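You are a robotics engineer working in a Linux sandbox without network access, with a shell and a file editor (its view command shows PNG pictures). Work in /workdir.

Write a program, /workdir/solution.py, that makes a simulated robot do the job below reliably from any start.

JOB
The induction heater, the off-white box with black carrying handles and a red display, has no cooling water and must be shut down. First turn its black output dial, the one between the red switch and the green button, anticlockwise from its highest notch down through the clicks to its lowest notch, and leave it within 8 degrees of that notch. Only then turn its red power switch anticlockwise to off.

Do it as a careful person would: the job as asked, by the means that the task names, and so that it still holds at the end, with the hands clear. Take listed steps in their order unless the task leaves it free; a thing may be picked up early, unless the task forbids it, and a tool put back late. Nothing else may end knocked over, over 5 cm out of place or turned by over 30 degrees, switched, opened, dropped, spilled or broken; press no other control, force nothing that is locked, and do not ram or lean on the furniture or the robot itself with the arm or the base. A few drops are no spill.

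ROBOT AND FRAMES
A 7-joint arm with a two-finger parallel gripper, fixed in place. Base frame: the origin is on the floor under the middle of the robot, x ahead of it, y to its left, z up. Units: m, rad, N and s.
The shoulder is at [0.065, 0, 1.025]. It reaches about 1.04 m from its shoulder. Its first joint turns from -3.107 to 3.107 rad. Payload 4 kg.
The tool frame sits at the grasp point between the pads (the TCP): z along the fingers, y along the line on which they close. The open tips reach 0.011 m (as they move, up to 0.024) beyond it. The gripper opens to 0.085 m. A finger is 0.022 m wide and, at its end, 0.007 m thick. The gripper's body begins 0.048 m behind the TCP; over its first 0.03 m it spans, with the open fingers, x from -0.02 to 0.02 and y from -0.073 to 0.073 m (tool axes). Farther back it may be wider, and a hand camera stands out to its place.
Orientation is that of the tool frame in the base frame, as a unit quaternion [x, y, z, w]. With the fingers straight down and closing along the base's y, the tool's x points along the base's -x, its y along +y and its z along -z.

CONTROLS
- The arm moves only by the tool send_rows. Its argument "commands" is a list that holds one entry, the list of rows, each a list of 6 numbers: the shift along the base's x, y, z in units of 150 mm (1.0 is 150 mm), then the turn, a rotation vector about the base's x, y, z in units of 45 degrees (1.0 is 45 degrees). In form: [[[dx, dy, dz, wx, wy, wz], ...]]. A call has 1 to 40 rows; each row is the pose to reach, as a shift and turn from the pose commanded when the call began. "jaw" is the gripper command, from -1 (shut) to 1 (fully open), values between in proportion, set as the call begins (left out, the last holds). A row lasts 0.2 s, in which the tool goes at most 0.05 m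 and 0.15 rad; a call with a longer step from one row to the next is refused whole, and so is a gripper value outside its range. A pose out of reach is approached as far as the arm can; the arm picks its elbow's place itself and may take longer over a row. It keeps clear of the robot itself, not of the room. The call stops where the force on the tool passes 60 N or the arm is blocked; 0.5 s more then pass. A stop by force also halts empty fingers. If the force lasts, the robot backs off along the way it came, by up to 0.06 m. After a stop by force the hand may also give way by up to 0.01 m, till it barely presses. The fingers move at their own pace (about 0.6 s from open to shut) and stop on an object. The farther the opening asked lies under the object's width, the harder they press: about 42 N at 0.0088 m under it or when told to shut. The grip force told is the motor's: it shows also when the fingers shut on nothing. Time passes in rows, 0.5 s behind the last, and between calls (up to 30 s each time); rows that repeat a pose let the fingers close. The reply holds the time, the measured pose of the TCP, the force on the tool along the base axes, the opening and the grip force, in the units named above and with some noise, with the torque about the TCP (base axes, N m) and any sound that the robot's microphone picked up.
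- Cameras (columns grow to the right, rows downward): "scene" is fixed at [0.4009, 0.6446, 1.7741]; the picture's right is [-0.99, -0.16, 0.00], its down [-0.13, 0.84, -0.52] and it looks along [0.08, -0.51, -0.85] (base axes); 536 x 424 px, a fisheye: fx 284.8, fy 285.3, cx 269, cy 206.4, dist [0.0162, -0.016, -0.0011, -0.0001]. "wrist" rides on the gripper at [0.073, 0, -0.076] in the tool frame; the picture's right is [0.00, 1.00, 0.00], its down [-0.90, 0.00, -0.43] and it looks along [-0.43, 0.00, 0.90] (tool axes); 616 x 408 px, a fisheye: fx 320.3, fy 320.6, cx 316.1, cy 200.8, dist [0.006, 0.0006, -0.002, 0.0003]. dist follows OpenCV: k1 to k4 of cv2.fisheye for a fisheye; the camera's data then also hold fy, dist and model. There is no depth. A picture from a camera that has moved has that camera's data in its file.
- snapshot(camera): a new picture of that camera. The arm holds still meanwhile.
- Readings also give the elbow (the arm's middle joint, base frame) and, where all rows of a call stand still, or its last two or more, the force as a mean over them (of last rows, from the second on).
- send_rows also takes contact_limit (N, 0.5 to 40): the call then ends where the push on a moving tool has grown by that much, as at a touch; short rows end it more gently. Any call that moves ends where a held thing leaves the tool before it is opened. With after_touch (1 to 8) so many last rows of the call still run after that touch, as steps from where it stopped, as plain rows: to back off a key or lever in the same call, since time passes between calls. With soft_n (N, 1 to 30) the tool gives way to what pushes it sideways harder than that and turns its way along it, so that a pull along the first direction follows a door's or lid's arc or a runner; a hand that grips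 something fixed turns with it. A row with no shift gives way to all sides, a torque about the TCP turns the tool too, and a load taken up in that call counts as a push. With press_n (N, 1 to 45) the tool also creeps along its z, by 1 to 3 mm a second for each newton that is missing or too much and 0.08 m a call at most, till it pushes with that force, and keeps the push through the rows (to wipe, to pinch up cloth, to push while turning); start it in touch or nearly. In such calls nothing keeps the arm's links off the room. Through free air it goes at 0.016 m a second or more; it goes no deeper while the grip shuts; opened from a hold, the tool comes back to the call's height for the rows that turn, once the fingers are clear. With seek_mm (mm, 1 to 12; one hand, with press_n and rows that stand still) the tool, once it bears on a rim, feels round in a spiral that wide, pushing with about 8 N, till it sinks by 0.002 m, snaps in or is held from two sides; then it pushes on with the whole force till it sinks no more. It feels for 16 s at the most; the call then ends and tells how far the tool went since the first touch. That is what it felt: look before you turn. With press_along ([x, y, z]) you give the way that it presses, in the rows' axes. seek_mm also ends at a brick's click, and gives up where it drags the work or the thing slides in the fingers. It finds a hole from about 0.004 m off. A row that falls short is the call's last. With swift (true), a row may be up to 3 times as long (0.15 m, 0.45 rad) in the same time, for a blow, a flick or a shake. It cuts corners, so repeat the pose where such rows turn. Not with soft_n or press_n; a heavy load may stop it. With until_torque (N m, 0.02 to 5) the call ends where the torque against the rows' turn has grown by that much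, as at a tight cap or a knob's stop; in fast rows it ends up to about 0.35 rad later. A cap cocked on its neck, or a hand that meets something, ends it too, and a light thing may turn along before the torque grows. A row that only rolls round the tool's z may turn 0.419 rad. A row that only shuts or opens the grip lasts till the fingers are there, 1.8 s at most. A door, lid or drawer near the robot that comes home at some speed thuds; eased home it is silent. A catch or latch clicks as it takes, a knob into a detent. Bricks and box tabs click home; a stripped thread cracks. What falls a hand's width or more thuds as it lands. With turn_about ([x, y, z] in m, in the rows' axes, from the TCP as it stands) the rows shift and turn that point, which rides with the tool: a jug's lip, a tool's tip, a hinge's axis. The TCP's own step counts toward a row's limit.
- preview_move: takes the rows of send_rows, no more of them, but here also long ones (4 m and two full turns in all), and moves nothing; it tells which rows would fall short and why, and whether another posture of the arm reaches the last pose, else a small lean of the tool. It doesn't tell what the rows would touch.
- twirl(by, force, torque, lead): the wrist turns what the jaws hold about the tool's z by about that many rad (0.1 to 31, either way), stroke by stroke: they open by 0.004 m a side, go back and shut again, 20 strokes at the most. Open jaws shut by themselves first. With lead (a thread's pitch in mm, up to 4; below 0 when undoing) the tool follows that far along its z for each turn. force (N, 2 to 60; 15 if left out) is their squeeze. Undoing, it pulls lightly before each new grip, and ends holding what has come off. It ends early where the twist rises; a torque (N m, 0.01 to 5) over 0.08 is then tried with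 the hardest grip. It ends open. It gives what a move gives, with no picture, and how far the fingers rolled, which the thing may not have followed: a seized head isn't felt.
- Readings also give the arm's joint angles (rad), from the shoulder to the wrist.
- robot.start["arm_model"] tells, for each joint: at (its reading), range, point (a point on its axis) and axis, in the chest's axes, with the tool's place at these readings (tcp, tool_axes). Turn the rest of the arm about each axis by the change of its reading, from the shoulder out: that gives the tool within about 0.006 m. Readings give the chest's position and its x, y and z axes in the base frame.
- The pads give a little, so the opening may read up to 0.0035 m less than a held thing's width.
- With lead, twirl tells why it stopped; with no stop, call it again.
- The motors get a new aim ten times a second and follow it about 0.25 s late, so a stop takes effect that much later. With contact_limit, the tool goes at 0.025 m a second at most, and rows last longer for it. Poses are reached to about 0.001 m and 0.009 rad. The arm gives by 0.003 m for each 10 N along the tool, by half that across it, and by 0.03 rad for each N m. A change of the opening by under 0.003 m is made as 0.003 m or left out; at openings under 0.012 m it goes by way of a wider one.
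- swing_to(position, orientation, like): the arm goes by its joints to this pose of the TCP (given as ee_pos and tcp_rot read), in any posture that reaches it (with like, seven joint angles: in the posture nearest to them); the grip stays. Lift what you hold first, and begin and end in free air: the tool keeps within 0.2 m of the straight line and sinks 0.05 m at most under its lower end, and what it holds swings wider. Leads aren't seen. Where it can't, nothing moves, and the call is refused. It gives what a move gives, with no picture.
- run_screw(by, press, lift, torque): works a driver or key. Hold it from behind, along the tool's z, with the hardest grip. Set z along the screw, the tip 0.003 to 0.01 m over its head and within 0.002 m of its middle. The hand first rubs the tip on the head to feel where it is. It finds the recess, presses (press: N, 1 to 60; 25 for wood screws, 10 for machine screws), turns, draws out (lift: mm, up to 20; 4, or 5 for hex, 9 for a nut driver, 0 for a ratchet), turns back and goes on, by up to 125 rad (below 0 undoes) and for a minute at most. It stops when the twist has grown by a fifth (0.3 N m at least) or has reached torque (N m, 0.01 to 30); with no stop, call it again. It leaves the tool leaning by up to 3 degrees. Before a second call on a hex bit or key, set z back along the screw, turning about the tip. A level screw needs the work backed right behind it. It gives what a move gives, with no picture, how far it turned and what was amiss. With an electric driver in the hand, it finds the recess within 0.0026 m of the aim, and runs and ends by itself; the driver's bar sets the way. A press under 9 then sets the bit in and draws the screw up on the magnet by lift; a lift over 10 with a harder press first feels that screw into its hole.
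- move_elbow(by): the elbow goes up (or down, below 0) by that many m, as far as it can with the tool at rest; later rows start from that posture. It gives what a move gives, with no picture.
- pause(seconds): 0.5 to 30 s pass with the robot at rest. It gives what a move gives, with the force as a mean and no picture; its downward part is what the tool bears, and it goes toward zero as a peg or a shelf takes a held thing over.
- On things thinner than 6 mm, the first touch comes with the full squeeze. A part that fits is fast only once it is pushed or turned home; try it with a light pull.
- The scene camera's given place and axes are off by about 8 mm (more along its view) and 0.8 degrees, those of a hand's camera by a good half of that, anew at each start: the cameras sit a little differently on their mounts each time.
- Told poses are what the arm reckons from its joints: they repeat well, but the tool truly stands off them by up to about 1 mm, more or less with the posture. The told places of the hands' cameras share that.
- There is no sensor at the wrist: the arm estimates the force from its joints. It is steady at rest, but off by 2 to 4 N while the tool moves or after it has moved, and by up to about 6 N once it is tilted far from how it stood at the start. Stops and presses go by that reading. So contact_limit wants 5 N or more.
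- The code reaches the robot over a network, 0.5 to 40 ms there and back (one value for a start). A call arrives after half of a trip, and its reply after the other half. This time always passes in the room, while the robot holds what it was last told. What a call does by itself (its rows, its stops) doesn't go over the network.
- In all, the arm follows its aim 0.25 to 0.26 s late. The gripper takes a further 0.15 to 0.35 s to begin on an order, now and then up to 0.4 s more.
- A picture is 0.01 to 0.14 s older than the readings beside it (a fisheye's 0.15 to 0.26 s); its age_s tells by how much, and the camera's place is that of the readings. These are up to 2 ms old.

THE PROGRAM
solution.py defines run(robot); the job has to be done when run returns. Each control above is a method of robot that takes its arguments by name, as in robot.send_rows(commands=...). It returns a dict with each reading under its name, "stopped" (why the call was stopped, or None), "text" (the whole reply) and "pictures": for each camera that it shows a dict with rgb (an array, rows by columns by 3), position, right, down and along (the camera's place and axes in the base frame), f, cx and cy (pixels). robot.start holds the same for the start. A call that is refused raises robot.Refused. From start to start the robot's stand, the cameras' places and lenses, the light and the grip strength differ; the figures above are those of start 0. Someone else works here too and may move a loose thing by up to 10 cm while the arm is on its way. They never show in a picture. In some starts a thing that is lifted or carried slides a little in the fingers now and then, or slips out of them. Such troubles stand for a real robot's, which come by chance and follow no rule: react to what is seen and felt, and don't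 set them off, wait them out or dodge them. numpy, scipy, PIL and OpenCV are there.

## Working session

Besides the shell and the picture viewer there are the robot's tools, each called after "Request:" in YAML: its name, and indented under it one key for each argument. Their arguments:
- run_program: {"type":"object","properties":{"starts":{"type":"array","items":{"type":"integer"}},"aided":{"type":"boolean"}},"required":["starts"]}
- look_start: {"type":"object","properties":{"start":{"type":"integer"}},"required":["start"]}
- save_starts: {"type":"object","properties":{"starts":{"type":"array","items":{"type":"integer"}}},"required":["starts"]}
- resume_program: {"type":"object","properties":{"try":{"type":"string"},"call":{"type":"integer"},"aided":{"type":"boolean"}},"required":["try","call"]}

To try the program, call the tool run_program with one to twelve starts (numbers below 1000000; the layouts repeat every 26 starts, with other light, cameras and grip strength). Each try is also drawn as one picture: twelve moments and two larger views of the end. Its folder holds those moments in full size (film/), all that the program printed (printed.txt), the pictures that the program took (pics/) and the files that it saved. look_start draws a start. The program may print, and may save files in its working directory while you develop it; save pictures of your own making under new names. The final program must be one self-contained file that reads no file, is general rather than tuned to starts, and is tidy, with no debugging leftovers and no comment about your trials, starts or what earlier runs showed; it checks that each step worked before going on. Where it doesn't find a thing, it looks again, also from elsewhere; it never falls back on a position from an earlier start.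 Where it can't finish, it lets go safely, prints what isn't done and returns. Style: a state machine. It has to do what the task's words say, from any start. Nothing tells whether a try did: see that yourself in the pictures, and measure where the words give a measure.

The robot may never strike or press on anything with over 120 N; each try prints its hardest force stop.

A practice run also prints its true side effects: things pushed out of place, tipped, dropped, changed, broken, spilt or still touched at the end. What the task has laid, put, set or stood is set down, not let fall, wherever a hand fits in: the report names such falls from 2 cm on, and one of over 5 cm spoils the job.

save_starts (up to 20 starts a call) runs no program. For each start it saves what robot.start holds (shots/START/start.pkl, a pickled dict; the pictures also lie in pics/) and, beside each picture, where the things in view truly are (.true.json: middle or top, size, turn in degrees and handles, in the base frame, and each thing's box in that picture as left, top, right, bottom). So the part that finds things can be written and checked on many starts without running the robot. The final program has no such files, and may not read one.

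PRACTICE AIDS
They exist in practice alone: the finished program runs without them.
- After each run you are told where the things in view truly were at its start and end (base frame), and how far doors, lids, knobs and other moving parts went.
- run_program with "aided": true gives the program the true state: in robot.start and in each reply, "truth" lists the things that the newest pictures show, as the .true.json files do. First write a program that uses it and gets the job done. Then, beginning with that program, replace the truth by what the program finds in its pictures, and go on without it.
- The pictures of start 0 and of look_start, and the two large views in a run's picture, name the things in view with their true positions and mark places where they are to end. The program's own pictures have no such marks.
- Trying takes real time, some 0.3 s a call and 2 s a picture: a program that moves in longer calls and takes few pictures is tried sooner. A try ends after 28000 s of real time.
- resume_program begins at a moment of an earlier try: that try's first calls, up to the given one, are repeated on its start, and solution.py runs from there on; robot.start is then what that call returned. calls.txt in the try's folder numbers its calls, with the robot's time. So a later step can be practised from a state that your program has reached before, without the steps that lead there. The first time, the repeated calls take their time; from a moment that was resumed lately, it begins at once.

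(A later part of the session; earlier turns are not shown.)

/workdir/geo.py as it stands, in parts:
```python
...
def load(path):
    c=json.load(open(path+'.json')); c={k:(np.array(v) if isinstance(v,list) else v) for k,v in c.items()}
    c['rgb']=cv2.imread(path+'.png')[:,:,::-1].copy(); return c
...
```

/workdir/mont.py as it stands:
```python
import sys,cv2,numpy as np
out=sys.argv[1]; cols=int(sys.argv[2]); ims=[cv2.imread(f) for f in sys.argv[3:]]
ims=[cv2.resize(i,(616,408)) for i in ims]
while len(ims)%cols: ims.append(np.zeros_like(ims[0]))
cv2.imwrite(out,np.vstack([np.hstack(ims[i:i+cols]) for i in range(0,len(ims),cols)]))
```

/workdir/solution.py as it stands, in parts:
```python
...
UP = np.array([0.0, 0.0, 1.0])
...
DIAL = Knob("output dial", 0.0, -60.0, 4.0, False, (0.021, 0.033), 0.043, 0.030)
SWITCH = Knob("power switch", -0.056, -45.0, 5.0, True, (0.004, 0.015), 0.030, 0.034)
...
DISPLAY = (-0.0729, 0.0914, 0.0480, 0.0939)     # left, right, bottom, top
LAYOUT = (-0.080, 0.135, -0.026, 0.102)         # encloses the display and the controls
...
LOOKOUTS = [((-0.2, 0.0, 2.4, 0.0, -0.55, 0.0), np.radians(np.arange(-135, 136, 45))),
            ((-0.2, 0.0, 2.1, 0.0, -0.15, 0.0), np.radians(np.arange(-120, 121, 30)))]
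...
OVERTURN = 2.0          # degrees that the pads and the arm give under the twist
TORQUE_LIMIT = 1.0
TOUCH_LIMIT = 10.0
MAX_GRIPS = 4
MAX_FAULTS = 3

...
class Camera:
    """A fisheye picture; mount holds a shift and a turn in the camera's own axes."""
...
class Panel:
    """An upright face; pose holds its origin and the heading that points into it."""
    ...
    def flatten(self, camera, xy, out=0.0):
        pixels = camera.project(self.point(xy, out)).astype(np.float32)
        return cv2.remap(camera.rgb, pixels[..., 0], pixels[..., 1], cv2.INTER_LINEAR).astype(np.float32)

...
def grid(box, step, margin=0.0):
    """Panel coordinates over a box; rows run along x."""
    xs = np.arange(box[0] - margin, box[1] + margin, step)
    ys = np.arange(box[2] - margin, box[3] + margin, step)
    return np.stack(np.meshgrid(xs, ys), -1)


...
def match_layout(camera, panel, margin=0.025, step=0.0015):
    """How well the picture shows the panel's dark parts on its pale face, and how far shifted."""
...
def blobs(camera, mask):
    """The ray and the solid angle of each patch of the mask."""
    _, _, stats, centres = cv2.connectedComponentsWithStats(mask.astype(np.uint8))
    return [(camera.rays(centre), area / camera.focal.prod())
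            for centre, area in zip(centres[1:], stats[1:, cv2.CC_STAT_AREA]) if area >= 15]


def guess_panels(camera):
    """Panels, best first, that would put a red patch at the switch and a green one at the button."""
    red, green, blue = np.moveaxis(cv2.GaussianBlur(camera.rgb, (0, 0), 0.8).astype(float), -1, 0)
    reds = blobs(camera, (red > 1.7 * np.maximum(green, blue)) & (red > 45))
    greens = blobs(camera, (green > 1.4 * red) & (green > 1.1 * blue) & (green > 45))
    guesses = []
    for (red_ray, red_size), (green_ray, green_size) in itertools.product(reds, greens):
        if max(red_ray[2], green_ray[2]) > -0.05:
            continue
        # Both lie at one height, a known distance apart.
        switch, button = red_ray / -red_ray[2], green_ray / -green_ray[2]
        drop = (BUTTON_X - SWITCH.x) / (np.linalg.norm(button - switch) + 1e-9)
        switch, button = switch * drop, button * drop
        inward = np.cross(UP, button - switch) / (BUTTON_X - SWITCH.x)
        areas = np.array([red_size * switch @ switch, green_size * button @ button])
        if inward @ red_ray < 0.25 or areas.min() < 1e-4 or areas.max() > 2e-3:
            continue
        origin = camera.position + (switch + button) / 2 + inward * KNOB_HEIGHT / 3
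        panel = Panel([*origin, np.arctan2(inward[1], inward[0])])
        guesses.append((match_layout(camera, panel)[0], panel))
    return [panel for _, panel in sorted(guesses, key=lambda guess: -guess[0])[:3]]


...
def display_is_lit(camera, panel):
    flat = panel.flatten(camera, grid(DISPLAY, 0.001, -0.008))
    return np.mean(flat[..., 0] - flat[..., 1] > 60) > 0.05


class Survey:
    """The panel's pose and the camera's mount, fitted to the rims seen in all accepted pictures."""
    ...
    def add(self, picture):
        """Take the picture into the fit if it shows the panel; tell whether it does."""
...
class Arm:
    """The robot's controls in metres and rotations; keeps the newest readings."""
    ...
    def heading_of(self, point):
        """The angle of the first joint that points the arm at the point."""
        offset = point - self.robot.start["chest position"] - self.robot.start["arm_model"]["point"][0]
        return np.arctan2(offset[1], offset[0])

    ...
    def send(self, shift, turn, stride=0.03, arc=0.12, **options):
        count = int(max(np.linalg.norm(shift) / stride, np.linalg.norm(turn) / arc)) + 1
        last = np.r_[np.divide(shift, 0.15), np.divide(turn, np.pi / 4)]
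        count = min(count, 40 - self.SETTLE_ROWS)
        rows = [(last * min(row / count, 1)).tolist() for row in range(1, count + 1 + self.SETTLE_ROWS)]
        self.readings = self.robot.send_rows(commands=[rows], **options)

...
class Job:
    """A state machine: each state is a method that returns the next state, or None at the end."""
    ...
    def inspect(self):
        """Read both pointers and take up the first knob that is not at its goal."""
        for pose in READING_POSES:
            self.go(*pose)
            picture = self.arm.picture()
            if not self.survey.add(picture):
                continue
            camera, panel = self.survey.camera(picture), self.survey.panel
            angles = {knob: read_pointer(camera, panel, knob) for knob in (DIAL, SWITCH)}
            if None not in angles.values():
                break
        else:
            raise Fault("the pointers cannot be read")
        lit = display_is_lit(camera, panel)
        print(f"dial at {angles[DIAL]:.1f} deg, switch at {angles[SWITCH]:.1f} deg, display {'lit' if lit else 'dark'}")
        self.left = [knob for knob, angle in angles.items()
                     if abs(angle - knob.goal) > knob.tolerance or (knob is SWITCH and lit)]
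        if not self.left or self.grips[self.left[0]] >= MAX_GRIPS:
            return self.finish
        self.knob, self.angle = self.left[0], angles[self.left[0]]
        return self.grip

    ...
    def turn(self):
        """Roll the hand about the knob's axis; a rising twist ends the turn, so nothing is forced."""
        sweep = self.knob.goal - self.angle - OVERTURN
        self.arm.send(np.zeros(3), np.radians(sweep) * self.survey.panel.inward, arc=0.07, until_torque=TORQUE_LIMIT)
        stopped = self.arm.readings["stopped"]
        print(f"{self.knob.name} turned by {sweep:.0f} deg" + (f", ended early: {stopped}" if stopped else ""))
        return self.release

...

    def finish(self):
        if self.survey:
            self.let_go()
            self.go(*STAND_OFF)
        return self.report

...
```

```bash
cd /workdir; python3 - <<'E'
s=open('solution.py').read()
s=s.replace('''    reds = blobs(camera, (red > 1.7 * np.maximum(green, blue)) & (red > 45))
    greens = blobs(camera, (green > 1.4 * red) & (green > 1.1 * blue) & (green > 45))
''','''    floor = 0.15 * np.percentile(green, 90)
    reds = blobs(camera, (red > 1.7 * np.maximum(green, blue)) & (red > floor))
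    greens = blobs(camera, (green > 1.4 * red) & (green > 1.1 * blue) & (green > floor))
''')
s=s.replace('''    flat = panel.flatten(camera, grid(DISPLAY, 0.001, -0.008))
    return np.mean(flat[..., 0] - flat[..., 1] > 60) > 0.05
''','''    face = np.median(panel.flatten(camera, grid(LAYOUT, 0.002)).mean(-1))
    red, green, _ = np.moveaxis(panel.flatten(camera, grid(DISPLAY, 0.001, -0.008)), -1, 0)
    return np.mean((red > 0.6 * face) & (red > 1.3 * green)) > 0.05
''')
open('solution.py','w').write(s)
E
python3 stress.py runs/006_start*; cp solution.py clean.py
cat > dev_tail.py <<'E'

_send=Arm.send; _open=Arm.set_opening; _guess=guess_panels; _pan=Arm.pan; _grip=Job.grip; _turn=Job.turn
def _log(tag,r): print('   ',tag,r['clock'],r['ee_pos'],'F',r['force'],'T',r['ft_torque'],'w',r['width'],r['stopped'],'click' if 'click' in r['text'] else '', r['joint angles'])
N={'g':0,'grip':0,'turn':0}
def send(self,*a,**k):
    _send(self,*a,**k)
    if 'contact_limit' in k or 'until_torque' in k: _log('in' if 'contact_limit' in k else 'turn',self.readings)
def op(self,w):
    x=_open(self,w)
    if w==0: _log('shut',self.readings)
    return x
def guess(c):
    N['g']+=1
    g=_guess(c); print('    look',N['g'],[(p.pose.round(2).tolist(),round(match_layout(c,p)[0],2)) for p in g[:1]],[Survey(p).add(LAST[0]) for p in g])
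    return [] if N['g']<=14 else g
LAST=[None]; _pic=Arm.picture
def pic(self): LAST[0]=_pic(self); return LAST[0]
def pan(self,h,p):
    ok=_pan(self,h,p); print('    pan',round(np.degrees(h)),ok,end=''); return ok
def grip(self):
    N['grip']+=1
    if N['grip']==1: self.survey.panel=Panel(self.survey.panel.pose+np.r_[0.013*self.survey.panel.axes[0]-0.013*UP,0])
    return _grip(self)
def turn(self):
    N['turn']+=1
    if N['turn'] in (1,3): self.angle-=35
    return _turn(self)
Arm.send=send;Arm.set_opening=op;guess_panels=guess;Arm.pan=pan;Job.grip=grip;Job.turn=turn;Arm.picture=pic
E
cat clean.py dev_tail.py > solution.py
```

```text
none    notfound 0 first 1011 rejected 0 pos max 1.4 unread 0/32 angle sd 0.77 max 2.0 litbad 0
blur    notfound 0 first 1011 rejected 0 pos max 1.3 unread 0/32 angle sd 0.78 max 2.1 litbad 0
dark    notfound 0 first 1011 rejected 0 pos max 1.4 unread 0/32 angle sd 0.77 max 1.6 litbad 0
bright  notfound 0 first 1011 rejected 0 pos max 1.4 unread 0/32 angle sd 0.78 max 1.9 litbad 0
warm    notfound 0 first 1011 rejected 0 pos max 1.4 unread 0/32 angle sd 0.81 max 2.0 litbad 0
cold    notfound 0 first 1011 rejected 0 pos max 1.4 unread 0/32 angle sd 0.75 max 1.9 litbad 0
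green   notfound 0 first 1011 rejected 0 pos max 1.3 unread 0/32 angle sd 0.76 max 2.0 litbad 0
noise   notfound 0 first 1011 rejected 0 pos max 1.4 unread 0/32 angle sd 0.75 max 2.0 litbad 0
pale    notfound 0 first 1011 rejected 0 pos max 1.3 unread 0/32 angle sd 0.74 max 1.9 litbad 0
```

Request:
run_program:
  starts: [22,18]

```text
start 22: the program ran to its end; ended at 182 s after 117 calls; force stops 0; side effects: none; picture: runs/007_start22/film.png
truly, at the start (base frame, m): induction heater output dial middle [0.622, 0.587, 1.123], turned to 120.0 degrees (shut 0.0, open 120.0); induction heater power switch middle [0.566, 0.587, 1.123], turned to 90.0 degrees (shut 0.0, open 90.0)
truly, at the end (base frame, m): induction heater output dial middle [0.622, 0.587, 1.123], turned to -0.0 degrees (shut 0.0, open 120.0); induction heater power switch middle [0.566, 0.587, 1.123], turned to -0.0 degrees (shut 0.0, open 90.0); induction heater start button middle [0.678, 0.594, 1.123], slid to -0.0 (shut 0.0, open 0.004); induction heater air switch middle [0.734, 0.587, 1.123], turned to 0.0 degrees (shut 0.0, open 90.0)
truly, parts that move: induction heater output dial turns from 0 (shut) to 120 (open) degrees: 120 at the start, -0 to 120 on the way, -0 at the end; induction heater power switch turns from 0 (shut) to 90 (open) degrees: 90 at the start, -0 to 90 on the way, -0 at the end; induction heater start button slides from 0 (shut) to 4 (open) mm: -0 at the start, -0 to -0 on the way, -0 at the end; induction heater air switch turns from 0 (shut) to 90 (open) degrees: 0 at the start, 0 to 0 on the way, 0 at the end
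 force on the tool changed by as much as was asked; the commanded pose now lies on the row's line, as far along as the tool got
    pan 45 True    look 17 [([0.62, 0.6, 1.13, 1.61], 0.85)] [True, False, False]
panel found, dial's foot at [0.6225 0.5988 1.1224]
dial at 58.9 deg, switch at 44.0 deg, display lit
    in 115.1 [0.6225, 0.5684, 1.1223] F [-2.1, -0.6, -0.2] T [0.06, 0.61, -0.3] w 0.0428 None  [0.579, 0.96, 0.332, 1.117, 1.159, -1.353, -1.88]
    shut 117.0 [0.6224, 0.5684, 1.1226] F [-2.4, -0.4, 0.5] T [-0.08, 0.58, -0.24] w 0.028 None  [0.579, 0.96, 0.332, 1.117, 1.159, -1.353, -1.88]
    turn 122.3 [0.6223, 0.5685, 1.1225] F [-1.3, 0.0, 0.4] T [-0.25, 0.53, 0.15] w 0.028 None click [0.663, 0.983, 0.52, 1.127, 1.037, -1.436, -0.424]
output dial turned by -86 deg
dial at -25.9 deg, switch at 45.1 deg, display lit
    in 134.8 [0.6219, 0.5681, 1.1225] F [-1.4, 0.2, -1.3] T [0.23, 0.49, -0.14] w 0.0437 None  [0.562, 0.953, 0.288, 1.129, 1.176, -1.332, -1.868]
    shut 136.7 [0.622, 0.5686, 1.1222] F [-4.1, -0.4, -0.7] T [-0.13, 0.5, -0.66] w 0.0277 None  [0.564, 0.953, 0.288, 1.127, 1.176, -1.33, -1.868]
    turn 140.0 [0.6222, 0.5686, 1.1221] F [-2.4, -0.6, -0.7] T [0.13, 0.77, -0.25] w 0.0277 None click [0.595, 0.963, 0.365, 1.126, 1.129, -1.368, -1.272]
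output dial turned by -36 deg
dial at -59.6 deg, switch at 44.9 deg, display lit
    in 152.1 [0.5667, 0.5653, 1.1222] F [-2.4, -0.7, -1.1] T [0.19, 0.47, -0.35] w 0.0305 None  [0.597, 0.841, 0.244, 1.365, 1.171, -1.319, -1.723]
    shut 154.0 [0.5666, 0.5652, 1.1225] F [-3.3, 0.6, 0.2] T [0.16, 0.39, -0.4] w 0.0101 None  [0.595, 0.846, 0.243, 1.354, 1.178, -1.326, -1.73]
    turn 157.9 [0.5664, 0.5652, 1.1226] F [-2.5, 0.0, -0.4] T [-0.17, 0.5, -0.32] w 0.0101 None  [0.667, 0.855, 0.377, 1.361, 1.115, -1.389, -0.771]
power switch turned by -57 deg
dial at -60.4 deg, switch at -12.4 deg, display dark
    in 168.8 [0.5663, 0.5651, 1.1235] F [-2.5, -0.8, -0.8] T [0.25, 0.46, -0.29] w 0.0297 None  [0.661, 0.852, 0.365, 1.367, 1.117, -1.381, -0.757]
    shut 170.9 [0.5663, 0.5651, 1.123] F [-3.0, -0.6, -0.4] T [0.25, 0.43, -0.45] w 0.0101 None  [0.661, 0.852, 0.365, 1.367, 1.117, -1.381, -0.756]
    turn 174.0 [0.566, 0.5651, 1.1228] F [-2.2, 0.1, -0.6] T [0.23, 1.36, -0.37] w 0.0101 None click [0.705, 0.862, 0.445, 1.372, 1.075, -1.421, -0.197]
power switch turned by -35 deg
dial at -59.9 deg, switch at -43.9 deg, display dark
done: the output dial is at its lowest notch and the power switch is off

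start 18: the program ran to its end; ended at 207 s after 125 calls; force stops 0; side effects: none; picture: runs/007_start18/film.png
truly, at the start (base frame, m): induction heater output dial middle [0.636, -0.572, 1.123], turned to 120.0 degrees (shut 0.0, open 120.0); induction heater power switch middle [0.637, -0.516, 1.123], turned to 90.0 degrees (shut 0.0, open 90.0)
truly, at the end (base frame, m): induction heater output dial middle [0.636, -0.572, 1.123], turned to -0.0 degrees (shut 0.0, open 120.0); induction heater power switch middle [0.637, -0.516, 1.123], turned to -0.0 degrees (shut 0.0, open 90.0); induction heater start button middle [0.644, -0.628, 1.123], slid to -0.0 (shut 0.0, open 0.004); induction heater air switch middle [0.637, -0.684, 1.123], turned to 0.0 degrees (shut 0.0, open 90.0)
truly, parts that move: induction heater output dial turns from 0 (shut) to 120 (open) degrees: 120 at the start, -0 to 120 on the way, -0 at the end; induction heater power switch turns from 0 (shut) to 90 (open) degrees: 90 at the start, -0 to 90 on the way, -0 at the end; induction heater start button slides from 0 (shut) to 4 (open) mm: -0 at the start, -0 to -0 on the way, -0 at the end; induction heater air switch turns from 0 (shut) to 90 (open) degrees: 0 at the start, 0 to 0 on the way, 0 at the end
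 force on the tool changed by as much as was asked; the commanded pose now lies on the row's line, as far along as the tool got
    pan -45 True    look 18 [([0.65, -0.57, 1.12, 0.02], 0.83)] [True, False, False]
panel found, dial's foot at [ 0.6485 -0.5724  1.1229]
dial at 59.3 deg, switch at 44.2 deg, display lit
    in 138.3 [0.6192, -0.5719, 1.1232] F [3.0, -0.3, 0.1] T [0.14, 0.16, 0.07] w 0.0437 None  [-1.019, 0.97, 0.325, 1.087, 1.176, -1.363, -1.902]
    shut 140.3 [0.6192, -0.572, 1.123] F [3.0, -1.6, 0.3] T [0.12, -0.01, 0.35] w 0.0279 None  [-1.019, 0.972, 0.325, 1.086, 1.176, -1.365, -1.902]
    turn 145.6 [0.6193, -0.5721, 1.1229] F [1.6, -0.6, 1.2] T [0.1, 0.13, -0.06] w 0.0279 None click [-0.939, 0.991, 0.506, 1.101, 1.052, -1.443, -0.433]
output dial turned by -86 deg
dial at -25.9 deg, switch at 45.8 deg, display lit
    in 158.4 [0.6181, -0.5721, 1.1228] F [2.0, -1.3, 0.3] T [0.02, 0.12, 0.23] w 0.0437 None  [-1.038, 0.965, 0.279, 1.096, 1.197, -1.342, -1.883]
    shut 160.5 [0.6181, -0.5721, 1.123] F [2.4, -0.2, 1.0] T [0.03, 0.41, -0.21] w 0.0276 None  [-1.038, 0.965, 0.279, 1.096, 1.197, -1.342, -1.883]
    turn 163.8 [0.6181, -0.572, 1.1229] F [0.1, -2.7, 0.4] T [0.7, 0.04, 0.73] w 0.0276 None click [-1.014, 0.97, 0.335, 1.096, 1.164, -1.368, -1.283]
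output dial turned by -36 deg
dial at -59.2 deg, switch at 45.1 deg, display lit
    in 176.0 [0.6141, -0.5164, 1.1227] F [2.0, -1.4, 0.7] T [0.06, 0.09, 0.39] w 0.0304 None  [-1.009, 0.845, 0.225, 1.347, 1.199, -1.325, -1.74]
    shut 177.9 [0.614, -0.5163, 1.1232] F [2.2, -0.3, 0.9] T [0.03, 0.0, 0.23] w 0.0099 None  [-1.009, 0.845, 0.225, 1.349, 1.199, -1.325, -1.738]
    turn 181.8 [0.614, -0.5159, 1.1232] F [-0.3, 1.9, 4.3] T [0.07, 0.51, 0.27] w 0.0099 None  [-0.944, 0.859, 0.351, 1.351, 1.134, -1.393, -0.766]
power switch turned by -57 deg
dial at -60.6 deg, switch at -13.3 deg, display dark
    in 193.2 [0.6151, -0.5159, 1.1229] F [1.1, -0.1, 0.6] T [-0.01, 0.07, 0.12] w 0.0295 None  [-0.951, 0.862, 0.335, 1.344, 1.14, -1.391, -0.745]
    shut 195.3 [0.615, -0.5161, 1.1231] F [1.4, -0.4, 1.6] T [0.04, 0.21, 0.05] w 0.0099 None  [-0.951, 0.862, 0.335, 1.344, 1.14, -1.391, -0.744]
    turn 198.5 [0.615, -0.516, 1.1231] F [3.6, -2.4, 0.6] T [0.87, 0.08, 0.34] w 0.0099 None click [-0.906, 0.873, 0.424, 1.344, 1.1, -1.433, -0.208]
power switch turned by -34 deg
dial at -60.2 deg, switch at -45.7 deg, display dark
done: the output dial is at its lowest notch and the power switch is off
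```

```bash
cd /workdir; for s in 22 18; do head -24 runs/007_start$s/printed.txt | cut -c1-210; echo; done
```

```text
    pan 90 True    look 1 [] []
    pan 135 False    pan 45 True    look 2 [([0.63, 0.61, 1.13, 1.6], 0.85)] [True, False, False]
    pan 0 True    look 3 [([0.55, 0.22, 1.14, 1.89], 0.26)] [False]
    pan -45 True    look 4 [] []
    pan -90 True    look 5 [] []
    pan -135 True    look 6 [([-0.92, -0.97, 1.22, 2.67], 0.09)] [False]
    pan -120 True    look 7 [([-0.66, -0.84, 1.3, 2.74], 0.24)] [False]
    pan -90 True    look 8 [] []
    pan -60 True    look 9 [] []
    pan -30 True    look 10 [] []
    pan 0 True    look 11 [] []
    pan 30 True    look 12 [([0.62, 0.6, 1.13, 1.61], 0.89)] [True, False, False]
    pan 60 True    look 13 [([0.62, 0.61, 1.13, 1.62], 0.7)] [True, False, False]
    pan 90 True    look 14 [] []
    pan 120 Falsesearch: the heater's panel is not in sight
    pan 90 True    look 15 [] []
    pan 135 False    pan 45 True    look 16 [([0.62, 0.61, 1.13, 1.61], 0.85)] [True, False, False]
panel found, dial's foot at [0.6223 0.5989 1.1224]
dial at 60.4 deg, switch at 45.1 deg, display lit
    in 81.5 [0.635, 0.5522, 1.1093] F [-3.1, -1.0, -0.7] T [0.08, 0.45, -0.31] w 0.0428 stopped in row 7: the force on the tool changed by as much as was asked; the commanded pose now lies on the row's line, as
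grip: the hand was stopped: stopped in row 7: the force on the tool changed by as much as was asked; the commanded pose now lies on the row's line, as far along as the tool got
    pan 45 True    look 17 [([0.62, 0.6, 1.13, 1.61], 0.85)] [True, False, False]
panel found, dial's foot at [0.6225 0.5988 1.1224]
dial at 58.9 deg, switch at 44.0 deg, display lit

    pan -45 True    look 1 [([0.65, -0.57, 1.13, 0.03], 0.84)] [True, False, False]
    pan -90 True    look 2 [] []
    pan 0 True    look 3 [] []
    pan -135 True    look 4 [] []
    pan 45 True    look 5 [] []
    pan 90 True    look 6 [] []
    pan 135 False    pan 90 True    look 7 [([0.09, 0.96, 1.29, 0.95], 0.26)] [False]
    pan 120 False    pan 60 True    look 8 [([0.28, 0.91, 1.29, 0.97], -0.06)] [False]
    pan 30 True    look 9 [] []
    pan 0 True    look 10 [] []
    pan -30 True    look 11 [([0.65, -0.57, 1.12, 0.04], 0.69)] [True, False, False]
    pan -60 True    look 12 [([0.65, -0.57, 1.13, 0.03], 0.88)] [True, False, False]
    pan -90 True    look 13 [] []
    pan -120 True    look 14 [] []
search: the heater's panel is not in sight
    pan -135 True    look 15 [] []
    pan -90 True    look 16 [([0.37, -0.91, 1.15, 0.01], 0.26)] [False]
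    pan -45 True    look 17 [([0.65, -0.57, 1.12, 0.02], 0.83)] [True, False, False]
panel found, dial's foot at [ 0.6486 -0.5723  1.1228]
dial at 61.0 deg, switch at 45.1 deg, display lit
    in 104.2 [0.6027, -0.5854, 1.1089] F [0.2, -0.9, 0.5] T [-0.02, 0.21, 0.31] w 0.0437 stopped in row 8: the force on the tool changed by as much as was asked; the commanded pose now lies on the row's line, a
grip: the hand was stopped: stopped in row 8: the force on the tool changed by as much as was asked; the commanded pose now lies on the row's line, as far along as the tool got
    pan -45 True    look 18 [([0.65, -0.57, 1.12, 0.02], 0.83)] [True, False, False]
panel found, dial's foot at [ 0.6485 -0.5724  1.1229]
```

```bash
cd /workdir; python3 - <<'E'
s=open('clean.py').read()
s=s.replace('''        stopped = self.arm.readings["stopped"]
        print(f"{self.knob.name} turned by {sweep:.0f} deg" + (f", ended early: {stopped}" if stopped else ""))
''','''        if self.arm.readings["stopped"]:
            print(f"turning the {self.knob.name} ended early: {self.arm.readings['stopped']}")
''')
s=s.replace('''TORQUE_LIMIT = 1.0
TOUCH_LIMIT = 10.0
MAX_GRIPS = 4
''','''TORQUE_LIMIT = 1.0      # N m; ends a turn
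TOUCH_LIMIT = 10.0      # N; ends the approach to a knob
MAX_GRIPS = 4           # for each knob
''')
s=s.replace('''        last = np.r_[np.divide(shift, 0.15), np.divide(turn, np.pi / 4)]
        count = min(count, 40 - self.SETTLE_ROWS)
''','''        count = min(count, 40 - self.SETTLE_ROWS)
        last = np.r_[np.divide(shift, 0.15), np.divide(turn, np.pi / 4)]
''')
s=s.replace('''    def grip(self):
''','''    def grip(self):
        """Slide the fingers over the knob along its axis and shut them; their opening confirms the hold."""
''')
s=s.replace('''    def finish(self):
''','''    def finish(self):
        """Take the hand clear, whether or not the job is done."""
''')
s=s.replace('''        lit = display_is_lit(camera, panel)
        print(f"dial at {angles[DIAL]:.1f} deg, switch at {angles[SWITCH]:.1f} deg, display {'lit' if lit else 'dark'}")
''','''        lit = display_is_lit(camera, panel)
        print(f"dial at {angles[DIAL]:.1f} deg, switch at {angles[SWITCH]:.1f} deg,",
              "display lit" if lit else "display dark")
''')
open('solution.py','w').write(s);open('clean.py','w').write(s)
E
python3 -c "import solution"; tail -5 solution.py
```

```text
        return None


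def run(robot):
    Job(robot).run()
```

Request:
run_program:
  starts: [1040,1043,1044,1045,1047,1048,1049,1051,1056,1059,1060,1063]

```text
start 1040: the program ran to its end; ended at 76 s after 35 calls; force stops 0; side effects: none; picture: runs/008_start1040/film.png
truly, at the start (base frame, m): induction heater output dial middle [0.572, 0.637, 1.123], turned to 120.0 degrees (shut 0.0, open 120.0); induction heater power switch middle [0.516, 0.637, 1.123], turned to 90.0 degrees (shut 0.0, open 90.0)
truly, at the end (base frame, m): induction heater output dial middle [0.572, 0.637, 1.123], turned to 0.0 degrees (shut 0.0, open 120.0); induction heater power switch middle [0.516, 0.637, 1.123], turned to -0.0 degrees (shut 0.0, open 90.0); induction heater start button middle [0.628, 0.644, 1.123], slid to -0.0 (shut 0.0, open 0.004); induction heater air switch middle [0.684, 0.637, 1.123], turned to 0.0 degrees (shut 0.0, open 90.0)
truly, parts that move: induction heater output dial turns from 0 (shut) to 120 (open) degrees: 120 at the start, -0 to 120 on the way, 0 at the end; induction heater power switch turns from 0 (shut) to 90 (open) degrees: 90 at the start, -0 to 90 on the way, -0 at the end; induction heater air switch turns from 0 (shut) to 90 (open) degrees: 0 at the start, 0 to 0 on the way, 0 at the end; induction heater start button slides from 0 (shut) to 4 (open) mm: -0 at the start, -0 to -0 on the way, -0 at the end
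panel found, dial's foot at [0.5723 0.6491 1.1225]
dial at 61.2 deg, switch at 45.5 deg, display lit
dial at -59.6 deg, switch at 44.5 deg, display lit
dial at -59.9 deg, switch at -44.2 deg, display dark
done: the output dial is at its lowest notch and the power switch is off

start 1043: the program ran to its end; ended at 71 s after 32 calls; force stops 0; side effects: none; picture: runs/008_start1043/film.png
truly, at the start (base frame, m): induction heater output dial middle [0.572, 0.637, 1.123], turned to 120.0 degrees (shut 0.0, open 120.0); induction heater power switch middle [0.516, 0.637, 1.123], turned to 90.0 degrees (shut 0.0, open 90.0)
truly, at the end (base frame, m): induction heater output dial middle [0.572, 0.637, 1.123], turned to 0.0 degrees (shut 0.0, open 120.0); induction heater power switch middle [0.516, 0.637, 1.123], turned to -0.0 degrees (shut 0.0, open 90.0); induction heater start button middle [0.628, 0.644, 1.123], slid to -0.0 (shut 0.0, open 0.004); induction heater air switch middle [0.684, 0.637, 1.123], turned to 0.0 degrees (shut 0.0, open 90.0)
truly, parts that move: induction heater output dial turns from 0 (shut) to 120 (open) degrees: 120 at the start, 0 to 120 on the way, 0 at the end; induction heater power switch turns from 0 (shut) to 90 (open) degrees: 90 at the start, -0 to 90 on the way, -0 at the end; induction heater start button slides from 0 (shut) to 4 (open) mm: -0 at the start, -0 to -0 on the way, -0 at the end; induction heater air switch turns from 0 (shut) to 90 (open) degrees: 0 at the start, 0 to 0 on the way, 0 at the end
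panel found, dial's foot at [0.5741 0.6488 1.123 ]
dial at 58.4 deg, switch at 45.3 deg, display lit
dial at -60.1 deg, switch at 44.9 deg, display lit
dial at -59.5 deg, switch at -46.3 deg, display dark
done: the output dial is at its lowest notch and the power switch is off

start 1044: the program ran to its end; ended at 74 s after 36 calls; force stops 0; side effects: none; picture: runs/008_start1044/film.png
truly, at the start (base frame, m): induction heater output dial middle [0.622, 0.637, 1.123], turned to 120.0 degrees (shut 0.0, open 120.0); induction heater power switch middle [0.566, 0.637, 1.123], turned to 90.0 degrees (shut 0.0, open 90.0)
truly, at the end (base frame, m): induction heater output dial middle [0.622, 0.637, 1.123], turned to -0.0 degrees (shut 0.0, open 120.0); induction heater power switch middle [0.566, 0.637, 1.123], turned to -0.0 degrees (shut 0.0, open 90.0); induction heater start button middle [0.678, 0.644, 1.123], slid to -0.0 (shut 0.0, open 0.004); induction heater air switch middle [0.734, 0.637, 1.123], turned to 0.0 degrees (shut 0.0, open 90.0)
truly, parts that move: induction heater output dial turns from 0 (shut) to 120 (open) degrees: 120 at the start, -0 to 120 on the way, -0 at the end; induction heater power switch turns from 0 (shut) to 90 (open) degrees: 90 at the start, -0 to 90 on the way, -0 at the end; induction heater start button slides from 0 (shut) to 4 (open) mm: -0 at the start, -0 to -0 on the way, -0 at the end; induction heater air switch turns from 0 (shut) to 90 (open) degrees: 0 at the start, 0 to 0 on the way, 0 at the end
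panel found, dial's foot at [0.6217 0.6478 1.1227]
dial at 60.7 deg, switch at 45.6 deg, display lit
dial at -59.7 deg, switch at 45.2 deg, display lit
dial at -60.4 deg, switch at -45.3 deg, display dark
done: the output dial is at its lowest notch and the power switch is off

start 1045: the program ran to its end; ended at 77 s after 35 calls; force stops 0; side effects: none; picture: runs/008_start1045/film.png
truly, at the start (base frame, m): induction heater output dial middle [0.636, -0.572, 1.123], turned to 120.0 degrees (shut 0.0, open 120.0); induction heater power switch middle [0.637, -0.516, 1.123], turned to 90.0 degrees (shut 0.0, open 90.0)
truly, at the end (base frame, m): induction heater output dial middle [0.636, -0.572, 1.123], turned to 0.0 degrees (shut 0.0, open 120.0); induction heater power switch middle [0.637, -0.516, 1.123], turned to -0.0 degrees (shut 0.0, open 90.0); induction heater start button middle [0.644, -0.628, 1.123], slid to -0.0 (shut 0.0, open 0.004); induction heater air switch middle [0.637, -0.684, 1.123], turned to 0.0 degrees (shut 0.0, open 90.0)
truly, parts that move: induction heater output dial turns from 0 (shut) to 120 (open) degrees: 120 at the start, -0 to 120 on the way, 0 at the end; induction heater power switch turns from 0 (shut) to 90 (open) degrees: 90 at the start, -0 to 90 on the way, -0 at the end; induction heater start button slides from 0 (shut) to 4 (open) mm: -0 at the start, -0 to -0 on the way, -0 at the end; induction heater air switch turns from 0 (shut) to 90 (open) degrees: 0 at the start, 0 to 0 on the way, 0 at the end
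panel found, dial's foot at [ 0.6485 -0.5714  1.1246]
dial at 60.9 deg, switch at 45.0 deg, display lit
dial at -60.7 deg, switch at 45.3 deg, display lit
dial at -59.7 deg, switch at -45.2 deg, display dark
done: the output dial is at its lowest notch and the power switch is off

start 1047: the program ran to its end; ended at 76 s after 36 calls; force stops 0; side effects: none; picture: runs/008_start1047/film.png
truly, at the start (base frame, m): induction heater output dial middle [0.622, 0.637, 1.123], turned to 120.0 degrees (shut 0.0, open 120.0); induction heater power switch middle [0.566, 0.637, 1.123], turned to 90.0 degrees (shut 0.0, open 90.0)
truly, at the end (base frame, m): induction heater output dial middle [0.622, 0.637, 1.123], turned to 0.1 degrees (shut 0.0, open 120.0); induction heater power switch middle [0.566, 0.637, 1.123], turned to 0.0 degrees (shut 0.0, open 90.0); induction heater start button middle [0.678, 0.644, 1.123], slid to -0.0 (shut 0.0, open 0.004); induction heater air switch middle [0.734, 0.637, 1.123], turned to 0.0 degrees (shut 0.0, open 90.0)
truly, parts that move: induction heater output dial turns from 0 (shut) to 120 (open) degrees: 120 at the start, 0 to 120 on the way, 0.1 at the end; induction heater power switch turns from 0 (shut) to 90 (open) degrees: 90 at the start, -0 to 90 on the way, 0 at the end; induction heater start button slides from 0 (shut) to 4 (open) mm: -0 at the start, -0 to -0 on the way, -0 at the end; induction heater air switch turns from 0 (shut) to 90 (open) degrees: 0 at the start, 0 to 0 on the way, 0 at the end
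panel found, dial's foot at [0.6241 0.6488 1.1216]
dial at 61.5 deg, switch at 45.3 deg, display lit
dial at -60.0 deg, switch at 45.0 deg, display lit
dial at -60.0 deg, switch at -44.9 deg, display dark
done: the output dial is at its lowest notch and the power switch is off

start 1048: the program ran to its end; ended at 72 s after 32 calls; force stops 0; side effects: none; picture: runs/008_start1048/film.png
truly, at the start (base frame, m): induction heater output dial middle [0.622, 0.587, 1.123], turned to 120.0 degrees (shut 0.0, open 120.0); induction heater power switch middle [0.566, 0.587, 1.123], turned to 90.0 degrees (shut 0.0, open 90.0)
truly, at the end (base frame, m): induction heater output dial middle [0.622, 0.587, 1.123], turned to -0.0 degrees (shut 0.0, open 120.0); induction heater power switch middle [0.566, 0.587, 1.123], turned to 0.0 degrees (shut 0.0, open 90.0); induction heater start button middle [0.678, 0.594, 1.123], slid to -0.0 (shut 0.0, open 0.004); induction heater air switch middle [0.734, 0.587, 1.123], turned to 0.0 degrees (shut 0.0, open 90.0)
truly, parts that move: induction heater output dial turns from 0 (shut) to 120 (open) degrees: 120 at the start, -0 to 120 on the way, -0 at the end; induction heater power switch turns from 0 (shut) to 90 (open) degrees: 90 at the start, -0 to 90 on the way, 0 at the end; induction heater start button slides from 0 (shut) to 4 (open) mm: -0 at the start, -0 to -0 on the way, -0 at the end; induction heater air switch turns from 0 (shut) to 90 (open) degrees: 0 at the start, 0 to 0 on the way, 0 at the end
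panel found, dial's foot at [0.6225 0.5995 1.1234]
dial at 60.2 deg, switch at 44.8 deg, display lit
dial at -58.9 deg, switch at 44.4 deg, display lit
turning the power switch ended early: stopped in row 25: the torque grew by the amount asked; the commanded pose is now the measured one
dial at -59.1 deg, switch at -45.8 deg, display dark
done: the output dial is at its lowest notch and the power switch is off

start 1049: the program ran to its end; ended at 76 s after 35 calls; force stops 0; side effects: none; picture: runs/008_start1049/film.png
truly, at the start (base frame, m): 
truly, at the end (base frame, m): induction heater output dial middle [0.572, 0.637, 1.123], turned to 0.0 degrees (shut 0.0, open 120.0); induction heater power switch middle [0.516, 0.637, 1.123], turned to -0.0 degrees (shut 0.0, open 90.0); induction heater start button middle [0.628, 0.644, 1.123], slid to -0.0 (shut 0.0, open 0.004); induction heater air switch middle [0.684, 0.637, 1.123], turned to 0.0 degrees (shut 0.0, open 90.0)
truly, parts that move: induction heater output dial turns from 0 (shut) to 120 (open) degrees: 120 at the start, -0 to 120 on the way, 0 at the end; induction heater power switch turns from 0 (shut) to 90 (open) degrees: 90 at the start, -0 to 90 on the way, -0 at the end; induction heater start button slides from 0 (shut) to 4 (open) mm: -0 at the start, -0 to -0 on the way, -0 at the end; induction heater air switch turns from 0 (shut) to 90 (open) degrees: 0 at the start, 0 to 0 on the way, 0 at the end
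panel found, dial's foot at [0.5716 0.6481 1.1232]
dial at 60.3 deg, switch at 45.8 deg, display lit
dial at -60.2 deg, switch at 45.6 deg, display lit
dial at -59.8 deg, switch at -44.4 deg, display dark
done: the output dial is at its lowest notch and the power switch is off

start 1051: the program ran to its end; ended at 73 s after 32 calls; force stops 0; side effects: none; picture: runs/008_start1051/film.png
truly, at the start (base frame, m): induction heater output dial middle [0.622, 0.587, 1.123], turned to 120.0 degrees (shut 0.0, open 120.0); induction heater power switch middle [0.566, 0.587, 1.123], turned to 90.0 degrees (shut 0.0, open 90.0)
truly, at the end (base frame, m): induction heater output dial middle [0.622, 0.587, 1.123], turned to -0.0 degrees (shut 0.0, open 120.0); induction heater power switch middle [0.566, 0.587, 1.123], turned to 0.0 degrees (shut 0.0, open 90.0); induction heater start button middle [0.678, 0.594, 1.123], slid to -0.0 (shut 0.0, open 0.004); induction heater air switch middle [0.734, 0.587, 1.123], turned to 0.0 degrees (shut 0.0, open 90.0)
truly, parts that move: induction heater output dial turns from 0 (shut) to 120 (open) degrees: 120 at the start, -0 to 120 on the way, -0 at the end; induction heater power switch turns from 0 (shut) to 90 (open) degrees: 90 at the start, -0 to 90 on the way, 0 at the end; induction heater start button slides from 0 (shut) to 4 (open) mm: -0 at the start, -0 to -0 on the way, -0 at the end; induction heater air switch turns from 0 (shut) to 90 (open) degrees: 0 at the start, 0 to 0 on the way, 0 at the end
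panel found, dial's foot at [0.6227 0.5981 1.1224]
dial at 59.6 deg, switch at 45.5 deg, display lit
dial at -60.5 deg, switch at 45.6 deg, display lit
turning the power switch ended early: stopped in row 26: the torque grew by the amount asked; the commanded pose is now the measured one
dial at -59.7 deg, switch at -45.7 deg, display dark
done: the output dial is at its lowest notch and the power switch is off

start 1056: the program ran to its end; ended at 73 s after 32 calls; force stops 0; side effects: none; picture: runs/008_start1056/film.png
truly, at the start (base frame, m): induction heater output dial middle [0.622, 0.587, 1.123], turned to 120.0 degrees (shut 0.0, open 120.0); induction heater power switch middle [0.566, 0.587, 1.123], turned to 90.0 degrees (shut 0.0, open 90.0)
truly, at the end (base frame, m): induction heater output dial middle [0.622, 0.587, 1.123], turned to 0.0 degrees (shut 0.0, open 120.0); induction heater power switch middle [0.566, 0.587, 1.123], turned to 0.0 degrees (shut 0.0, open 90.0); induction heater start button middle [0.678, 0.594, 1.123], slid to -0.0 (shut 0.0, open 0.004); induction heater air switch middle [0.734, 0.587, 1.123], turned to 0.0 degrees (shut 0.0, open 90.0)
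truly, parts that move: induction heater output dial turns from 0 (shut) to 120 (open) degrees: 120 at the start, -0 to 120 on the way, 0 at the end; induction heater power switch turns from 0 (shut) to 90 (open) degrees: 90 at the start, -0 to 90 on the way, 0 at the end; induction heater start button slides from 0 (shut) to 4 (open) mm: -0 at the start, -0 to -0 on the way, -0 at the end; induction heater air switch turns from 0 (shut) to 90 (open) degrees: 0 at the start, 0 to 0 on the way, 0 at the end
panel found, dial's foot at [0.6213 0.5991 1.1231]
dial at 59.2 deg, switch at 45.2 deg, display lit
dial at -60.9 deg, switch at 45.0 deg, display lit
dial at -60.2 deg, switch at -45.5 deg, display dark
done: the output dial is at its lowest notch and the power switch is off

start 1059: the program ran to its end; ended at 76 s after 35 calls; force stops 0; side effects: none; picture: runs/008_start1059/film.png
truly, at the start (base frame, m): induction heater output dial middle [0.622, 0.587, 1.123], turned to 120.0 degrees (shut 0.0, open 120.0); induction heater power switch middle [0.566, 0.587, 1.123], turned to 90.0 degrees (shut 0.0, open 90.0)
truly, at the end (base frame, m): induction heater output dial middle [0.622, 0.587, 1.123], turned to -0.0 degrees (shut 0.0, open 120.0); induction heater power switch middle [0.566, 0.587, 1.123], turned to -0.0 degrees (shut 0.0, open 90.0); induction heater start button middle [0.678, 0.594, 1.123], slid to -0.0 (shut 0.0, open 0.004); induction heater air switch middle [0.734, 0.587, 1.123], turned to 0.0 degrees (shut 0.0, open 90.0)
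truly, parts that move: induction heater output dial turns from 0 (shut) to 120 (open) degrees: 120 at the start, -0 to 120 on the way, -0 at the end; induction heater power switch turns from 0 (shut) to 90 (open) degrees: 90 at the start, -0 to 90 on the way, -0 at the end; induction heater start button slides from 0 (shut) to 4 (open) mm: -0 at the start, -0 to -0 on the way, -0 at the end; induction heater air switch turns from 0 (shut) to 90 (open) degrees: 0 at the start, 0 to 0 on the way, 0 at the end
panel found, dial's foot at [0.6221 0.5988 1.1231]
dial at 60.0 deg, switch at 44.8 deg, display lit
dial at -59.6 deg, switch at 45.5 deg, display lit
dial at -58.6 deg, switch at -43.3 deg, display dark
done: the output dial is at its lowest notch and the power switch is off

start 1060: the program ran to its end; ended at 96 s after 51 calls; force stops 0; side effects: none; picture: runs/008_start1060/film.png
truly, at the start (base frame, m): induction heater output dial middle [0.622, 0.587, 1.123], turned to 120.0 degrees (shut 0.0, open 120.0)
truly, at the end (base frame, m): induction heater output dial middle [0.622, 0.587, 1.123], turned to 0.0 degrees (shut 0.0, open 120.0); induction heater power switch middle [0.566, 0.587, 1.123], turned to -0.0 degrees (shut 0.0, open 90.0); induction heater start button middle [0.678, 0.594, 1.123], slid to -0.0 (shut 0.0, open 0.004); induction heater air switch middle [0.734, 0.587, 1.123], turned to 0.0 degrees (shut 0.0, open 90.0)
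truly, parts that move: induction heater output dial turns from 0 (shut) to 120 (open) degrees: 120 at the start, -0 to 120 on the way, 0 at the end; induction heater power switch turns from 0 (shut) to 90 (open) degrees: 90 at the start, -0 to 90 on the way, -0 at the end; induction heater start button slides from 0 (shut) to 4 (open) mm: -0 at the start, -0 to -0 on the way, -0 at the end; induction heater air switch turns from 0 (shut) to 90 (open) degrees: 0 at the start, 0 to 0 on the way, 0 at the end
panel found, dial's foot at [0.622  0.5984 1.124 ]
dial at 59.3 deg, switch at 45.1 deg, display lit
dial at -59.9 deg, switch at 45.1 deg, display lit
dial at -59.6 deg, switch at -45.9 deg, display dark
done: the output dial is at its lowest notch and the power switch is off

start 1063: the program ran to its end; ended at 77 s after 35 calls; force stops 0; side effects: none; picture: runs/008_start1063/film.png
truly, at the start (base frame, m): induction heater output dial middle [0.622, 0.587, 1.123], turned to 120.0 degrees (shut 0.0, open 120.0); induction heater power switch middle [0.566, 0.587, 1.123], turned to 90.0 degrees (shut 0.0, open 90.0)
truly, at the end (base frame, m): induction heater output dial middle [0.622, 0.587, 1.123], turned to 0.0 degrees (shut 0.0, open 120.0); induction heater power switch middle [0.566, 0.587, 1.123], turned to -0.0 degrees (shut 0.0, open 90.0); induction heater start button middle [0.678, 0.594, 1.123], slid to -0.0 (shut 0.0, open 0.004); induction heater air switch middle [0.734, 0.587, 1.123], turned to 0.0 degrees (shut 0.0, open 90.0)
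truly, parts that move: induction heater output dial turns from 0 (shut) to 120 (open) degrees: 120 at the start, -0 to 120 on the way, 0 at the end; induction heater power switch turns from 0 (shut) to 90 (open) degrees: 90 at the start, -0 to 90 on the way, -0 at the end; induction heater start button slides from 0 (shut) to 4 (open) mm: -0 at the start, -0 to -0 on the way, -0 at the end; induction heater air switch turns from 0 (shut) to 90 (open) degrees: 0 at the start, 0 to 0 on the way, 0 at the end
panel found, dial's foot at [0.6208 0.5994 1.1238]
dial at 61.8 deg, switch at 45.0 deg, display lit
dial at -60.6 deg, switch at 45.5 deg, display lit
dial at -59.5 deg, switch at -44.4 deg, display dark
done: the output dial is at its lowest notch and the power switch is off
```

```bash
cd /workdir; cat runs/008_start1060/calls.txt | head -30 | tr '\n' ';'; python3 - <<'E'
import glob,numpy as np,solution as S,cv2
from geo import load
np.set_printoptions(precision=3,suppress=True,linewidth=200)
fs=sorted(glob.glob('runs/008_start1060/pics/*_wrist.png'))[1:8]
for f in fs:
    p=load(f[:-4]);c=S.Camera(p);g=S.guess_panels(c);print(f,p['position'],[(x.pose,round(S.match_layout(c,x)[0],2),S.Survey(x).add(p)) for x in g])
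E
python3 mont.py pics/m.png 3 $(ls runs/008_start1060/pics/*wrist.png | tail -n +2 | head -6)
```

```text
1 8.0 s swing_to;2 9.0 s pause;3 9.0 s snapshot;4 11.7 s swing_to;5 14.3 s swing_to;6 15.3 s pause;7 15.4 s snapshot;8 18.1 s swing_to;9 20.7 s swing_to;10 23.3 s swing_to;11 26.0 s swing_to;12 27.9 s swing_to;13 28.9 s pause;14 29.0 s snapshot;15 31.0 s swing_to;16 32.0 s pause;17 32.1 s snapshot;18 35.8 s send_rows;19 35.8 s snapshot;20 37.6 s send_rows;21 37.6 s snapshot;22 41.6 s send_rows;23 41.6 s snapshot;24 46.5 s send_rows;25 46.6 s snapshot;26 49.2 s send_rows;27 49.2 s snapshot;28 51.9 s send_rows;29 54.0 s send_rows;30 56.7 s send_rows;runs/008_start1060/pics/005_wrist.png [0.058 0.402 1.312] []
runs/008_start1060/pics/010_wrist.png [0.462 0.001 1.311] [(array([0.531, 0.02 , 1.253, 0.506]), 0.3, False), (array([0.555, 0.224, 1.129, 1.981]), 0.26, False)]
runs/008_start1060/pics/023_wrist.png [0.51  0.001 1.372] []
runs/008_start1060/pics/027_wrist.png [0.449 0.226 1.372] [(array([0.619, 0.6  , 1.12 , 1.603]), 0.9, True), (array([0.522, 0.263, 1.322, 1.72 ]), 0.33, False), (array([0.55 , 0.307, 1.318, 0.916]), 0.3, False)]
runs/008_start1060/pics/029_wrist.png [0.586 0.318 1.194] [(array([0.619, 0.601, 1.122, 1.638]), 0.92, True), (array([0.613, 0.42 , 1.094, 1.76 ]), 0.19, False)]
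runs/008_start1060/pics/032_wrist.png [0.538 0.414 1.191] [(array([0.621, 0.603, 1.121, 1.622]), 0.87, True), (array([0.576, 0.519, 1.145, 1.995]), 0.35, False), (array([0.581, 0.476, 1.141, 1.081]), 0.27, False)]
runs/008_start1060/pics/034_wrist.png [0.532 0.416 1.147] [(array([0.623, 0.604, 1.125, 1.613]), 0.87, True)]
```

View /workdir/pics/m.png

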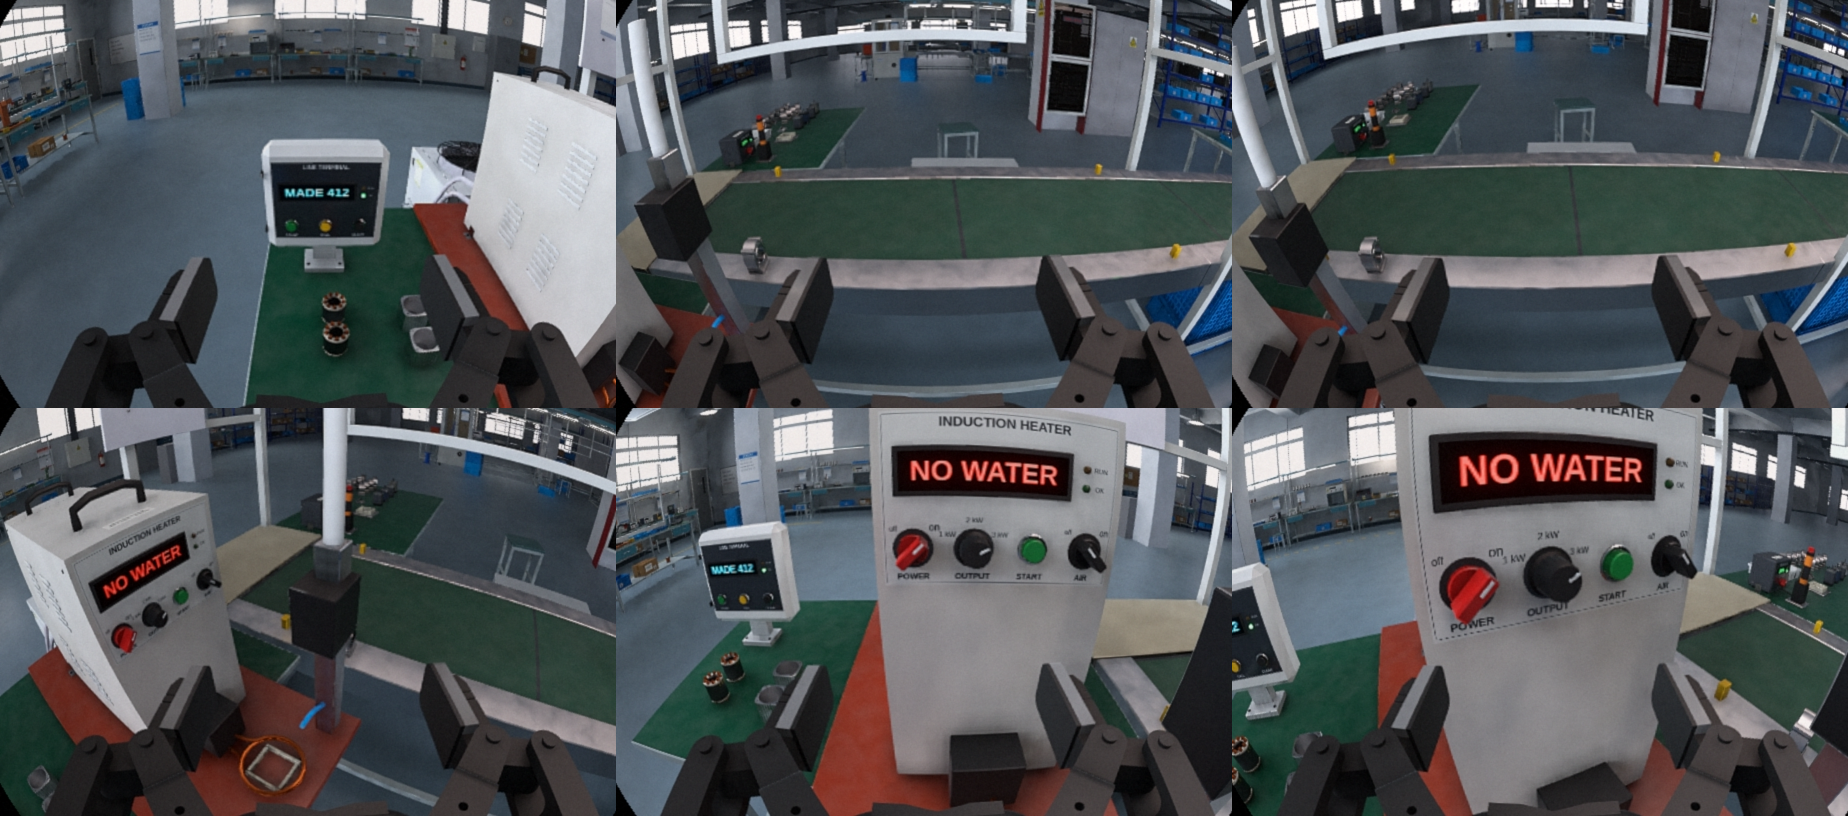

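```bash
cd /workdir; cat > dev_tail.py <<'E'

def run(robot):
    arm=Arm(robot); print('start',robot.start['ee_pos'],robot.start['joint angles'])
    _sw=robot.swing_to
    class R:
        Refused=robot.Refused; start=robot.start
        def swing_to(self,**k):
            try:
                r=_sw(**k); print('  ok',round(np.degrees(k['like'][0])),r['clock'],r['joint angles']); return r
            except robot.Refused as e: print('  refused',round(np.degrees(k['like'][0])),e); raise
        def pause(self,**k): return robot.pause(**k)
    arm.robot=R()
    posture,headings=LOOKOUTS[0]; begin=arm.heading_of(arm.position)
    for h in sorted(headings,key=lambda a:abs(a-begin))[:5]: arm.pan(h,posture)
E
cat clean.py dev_tail.py > solution.py
```

```text
(no output)
```

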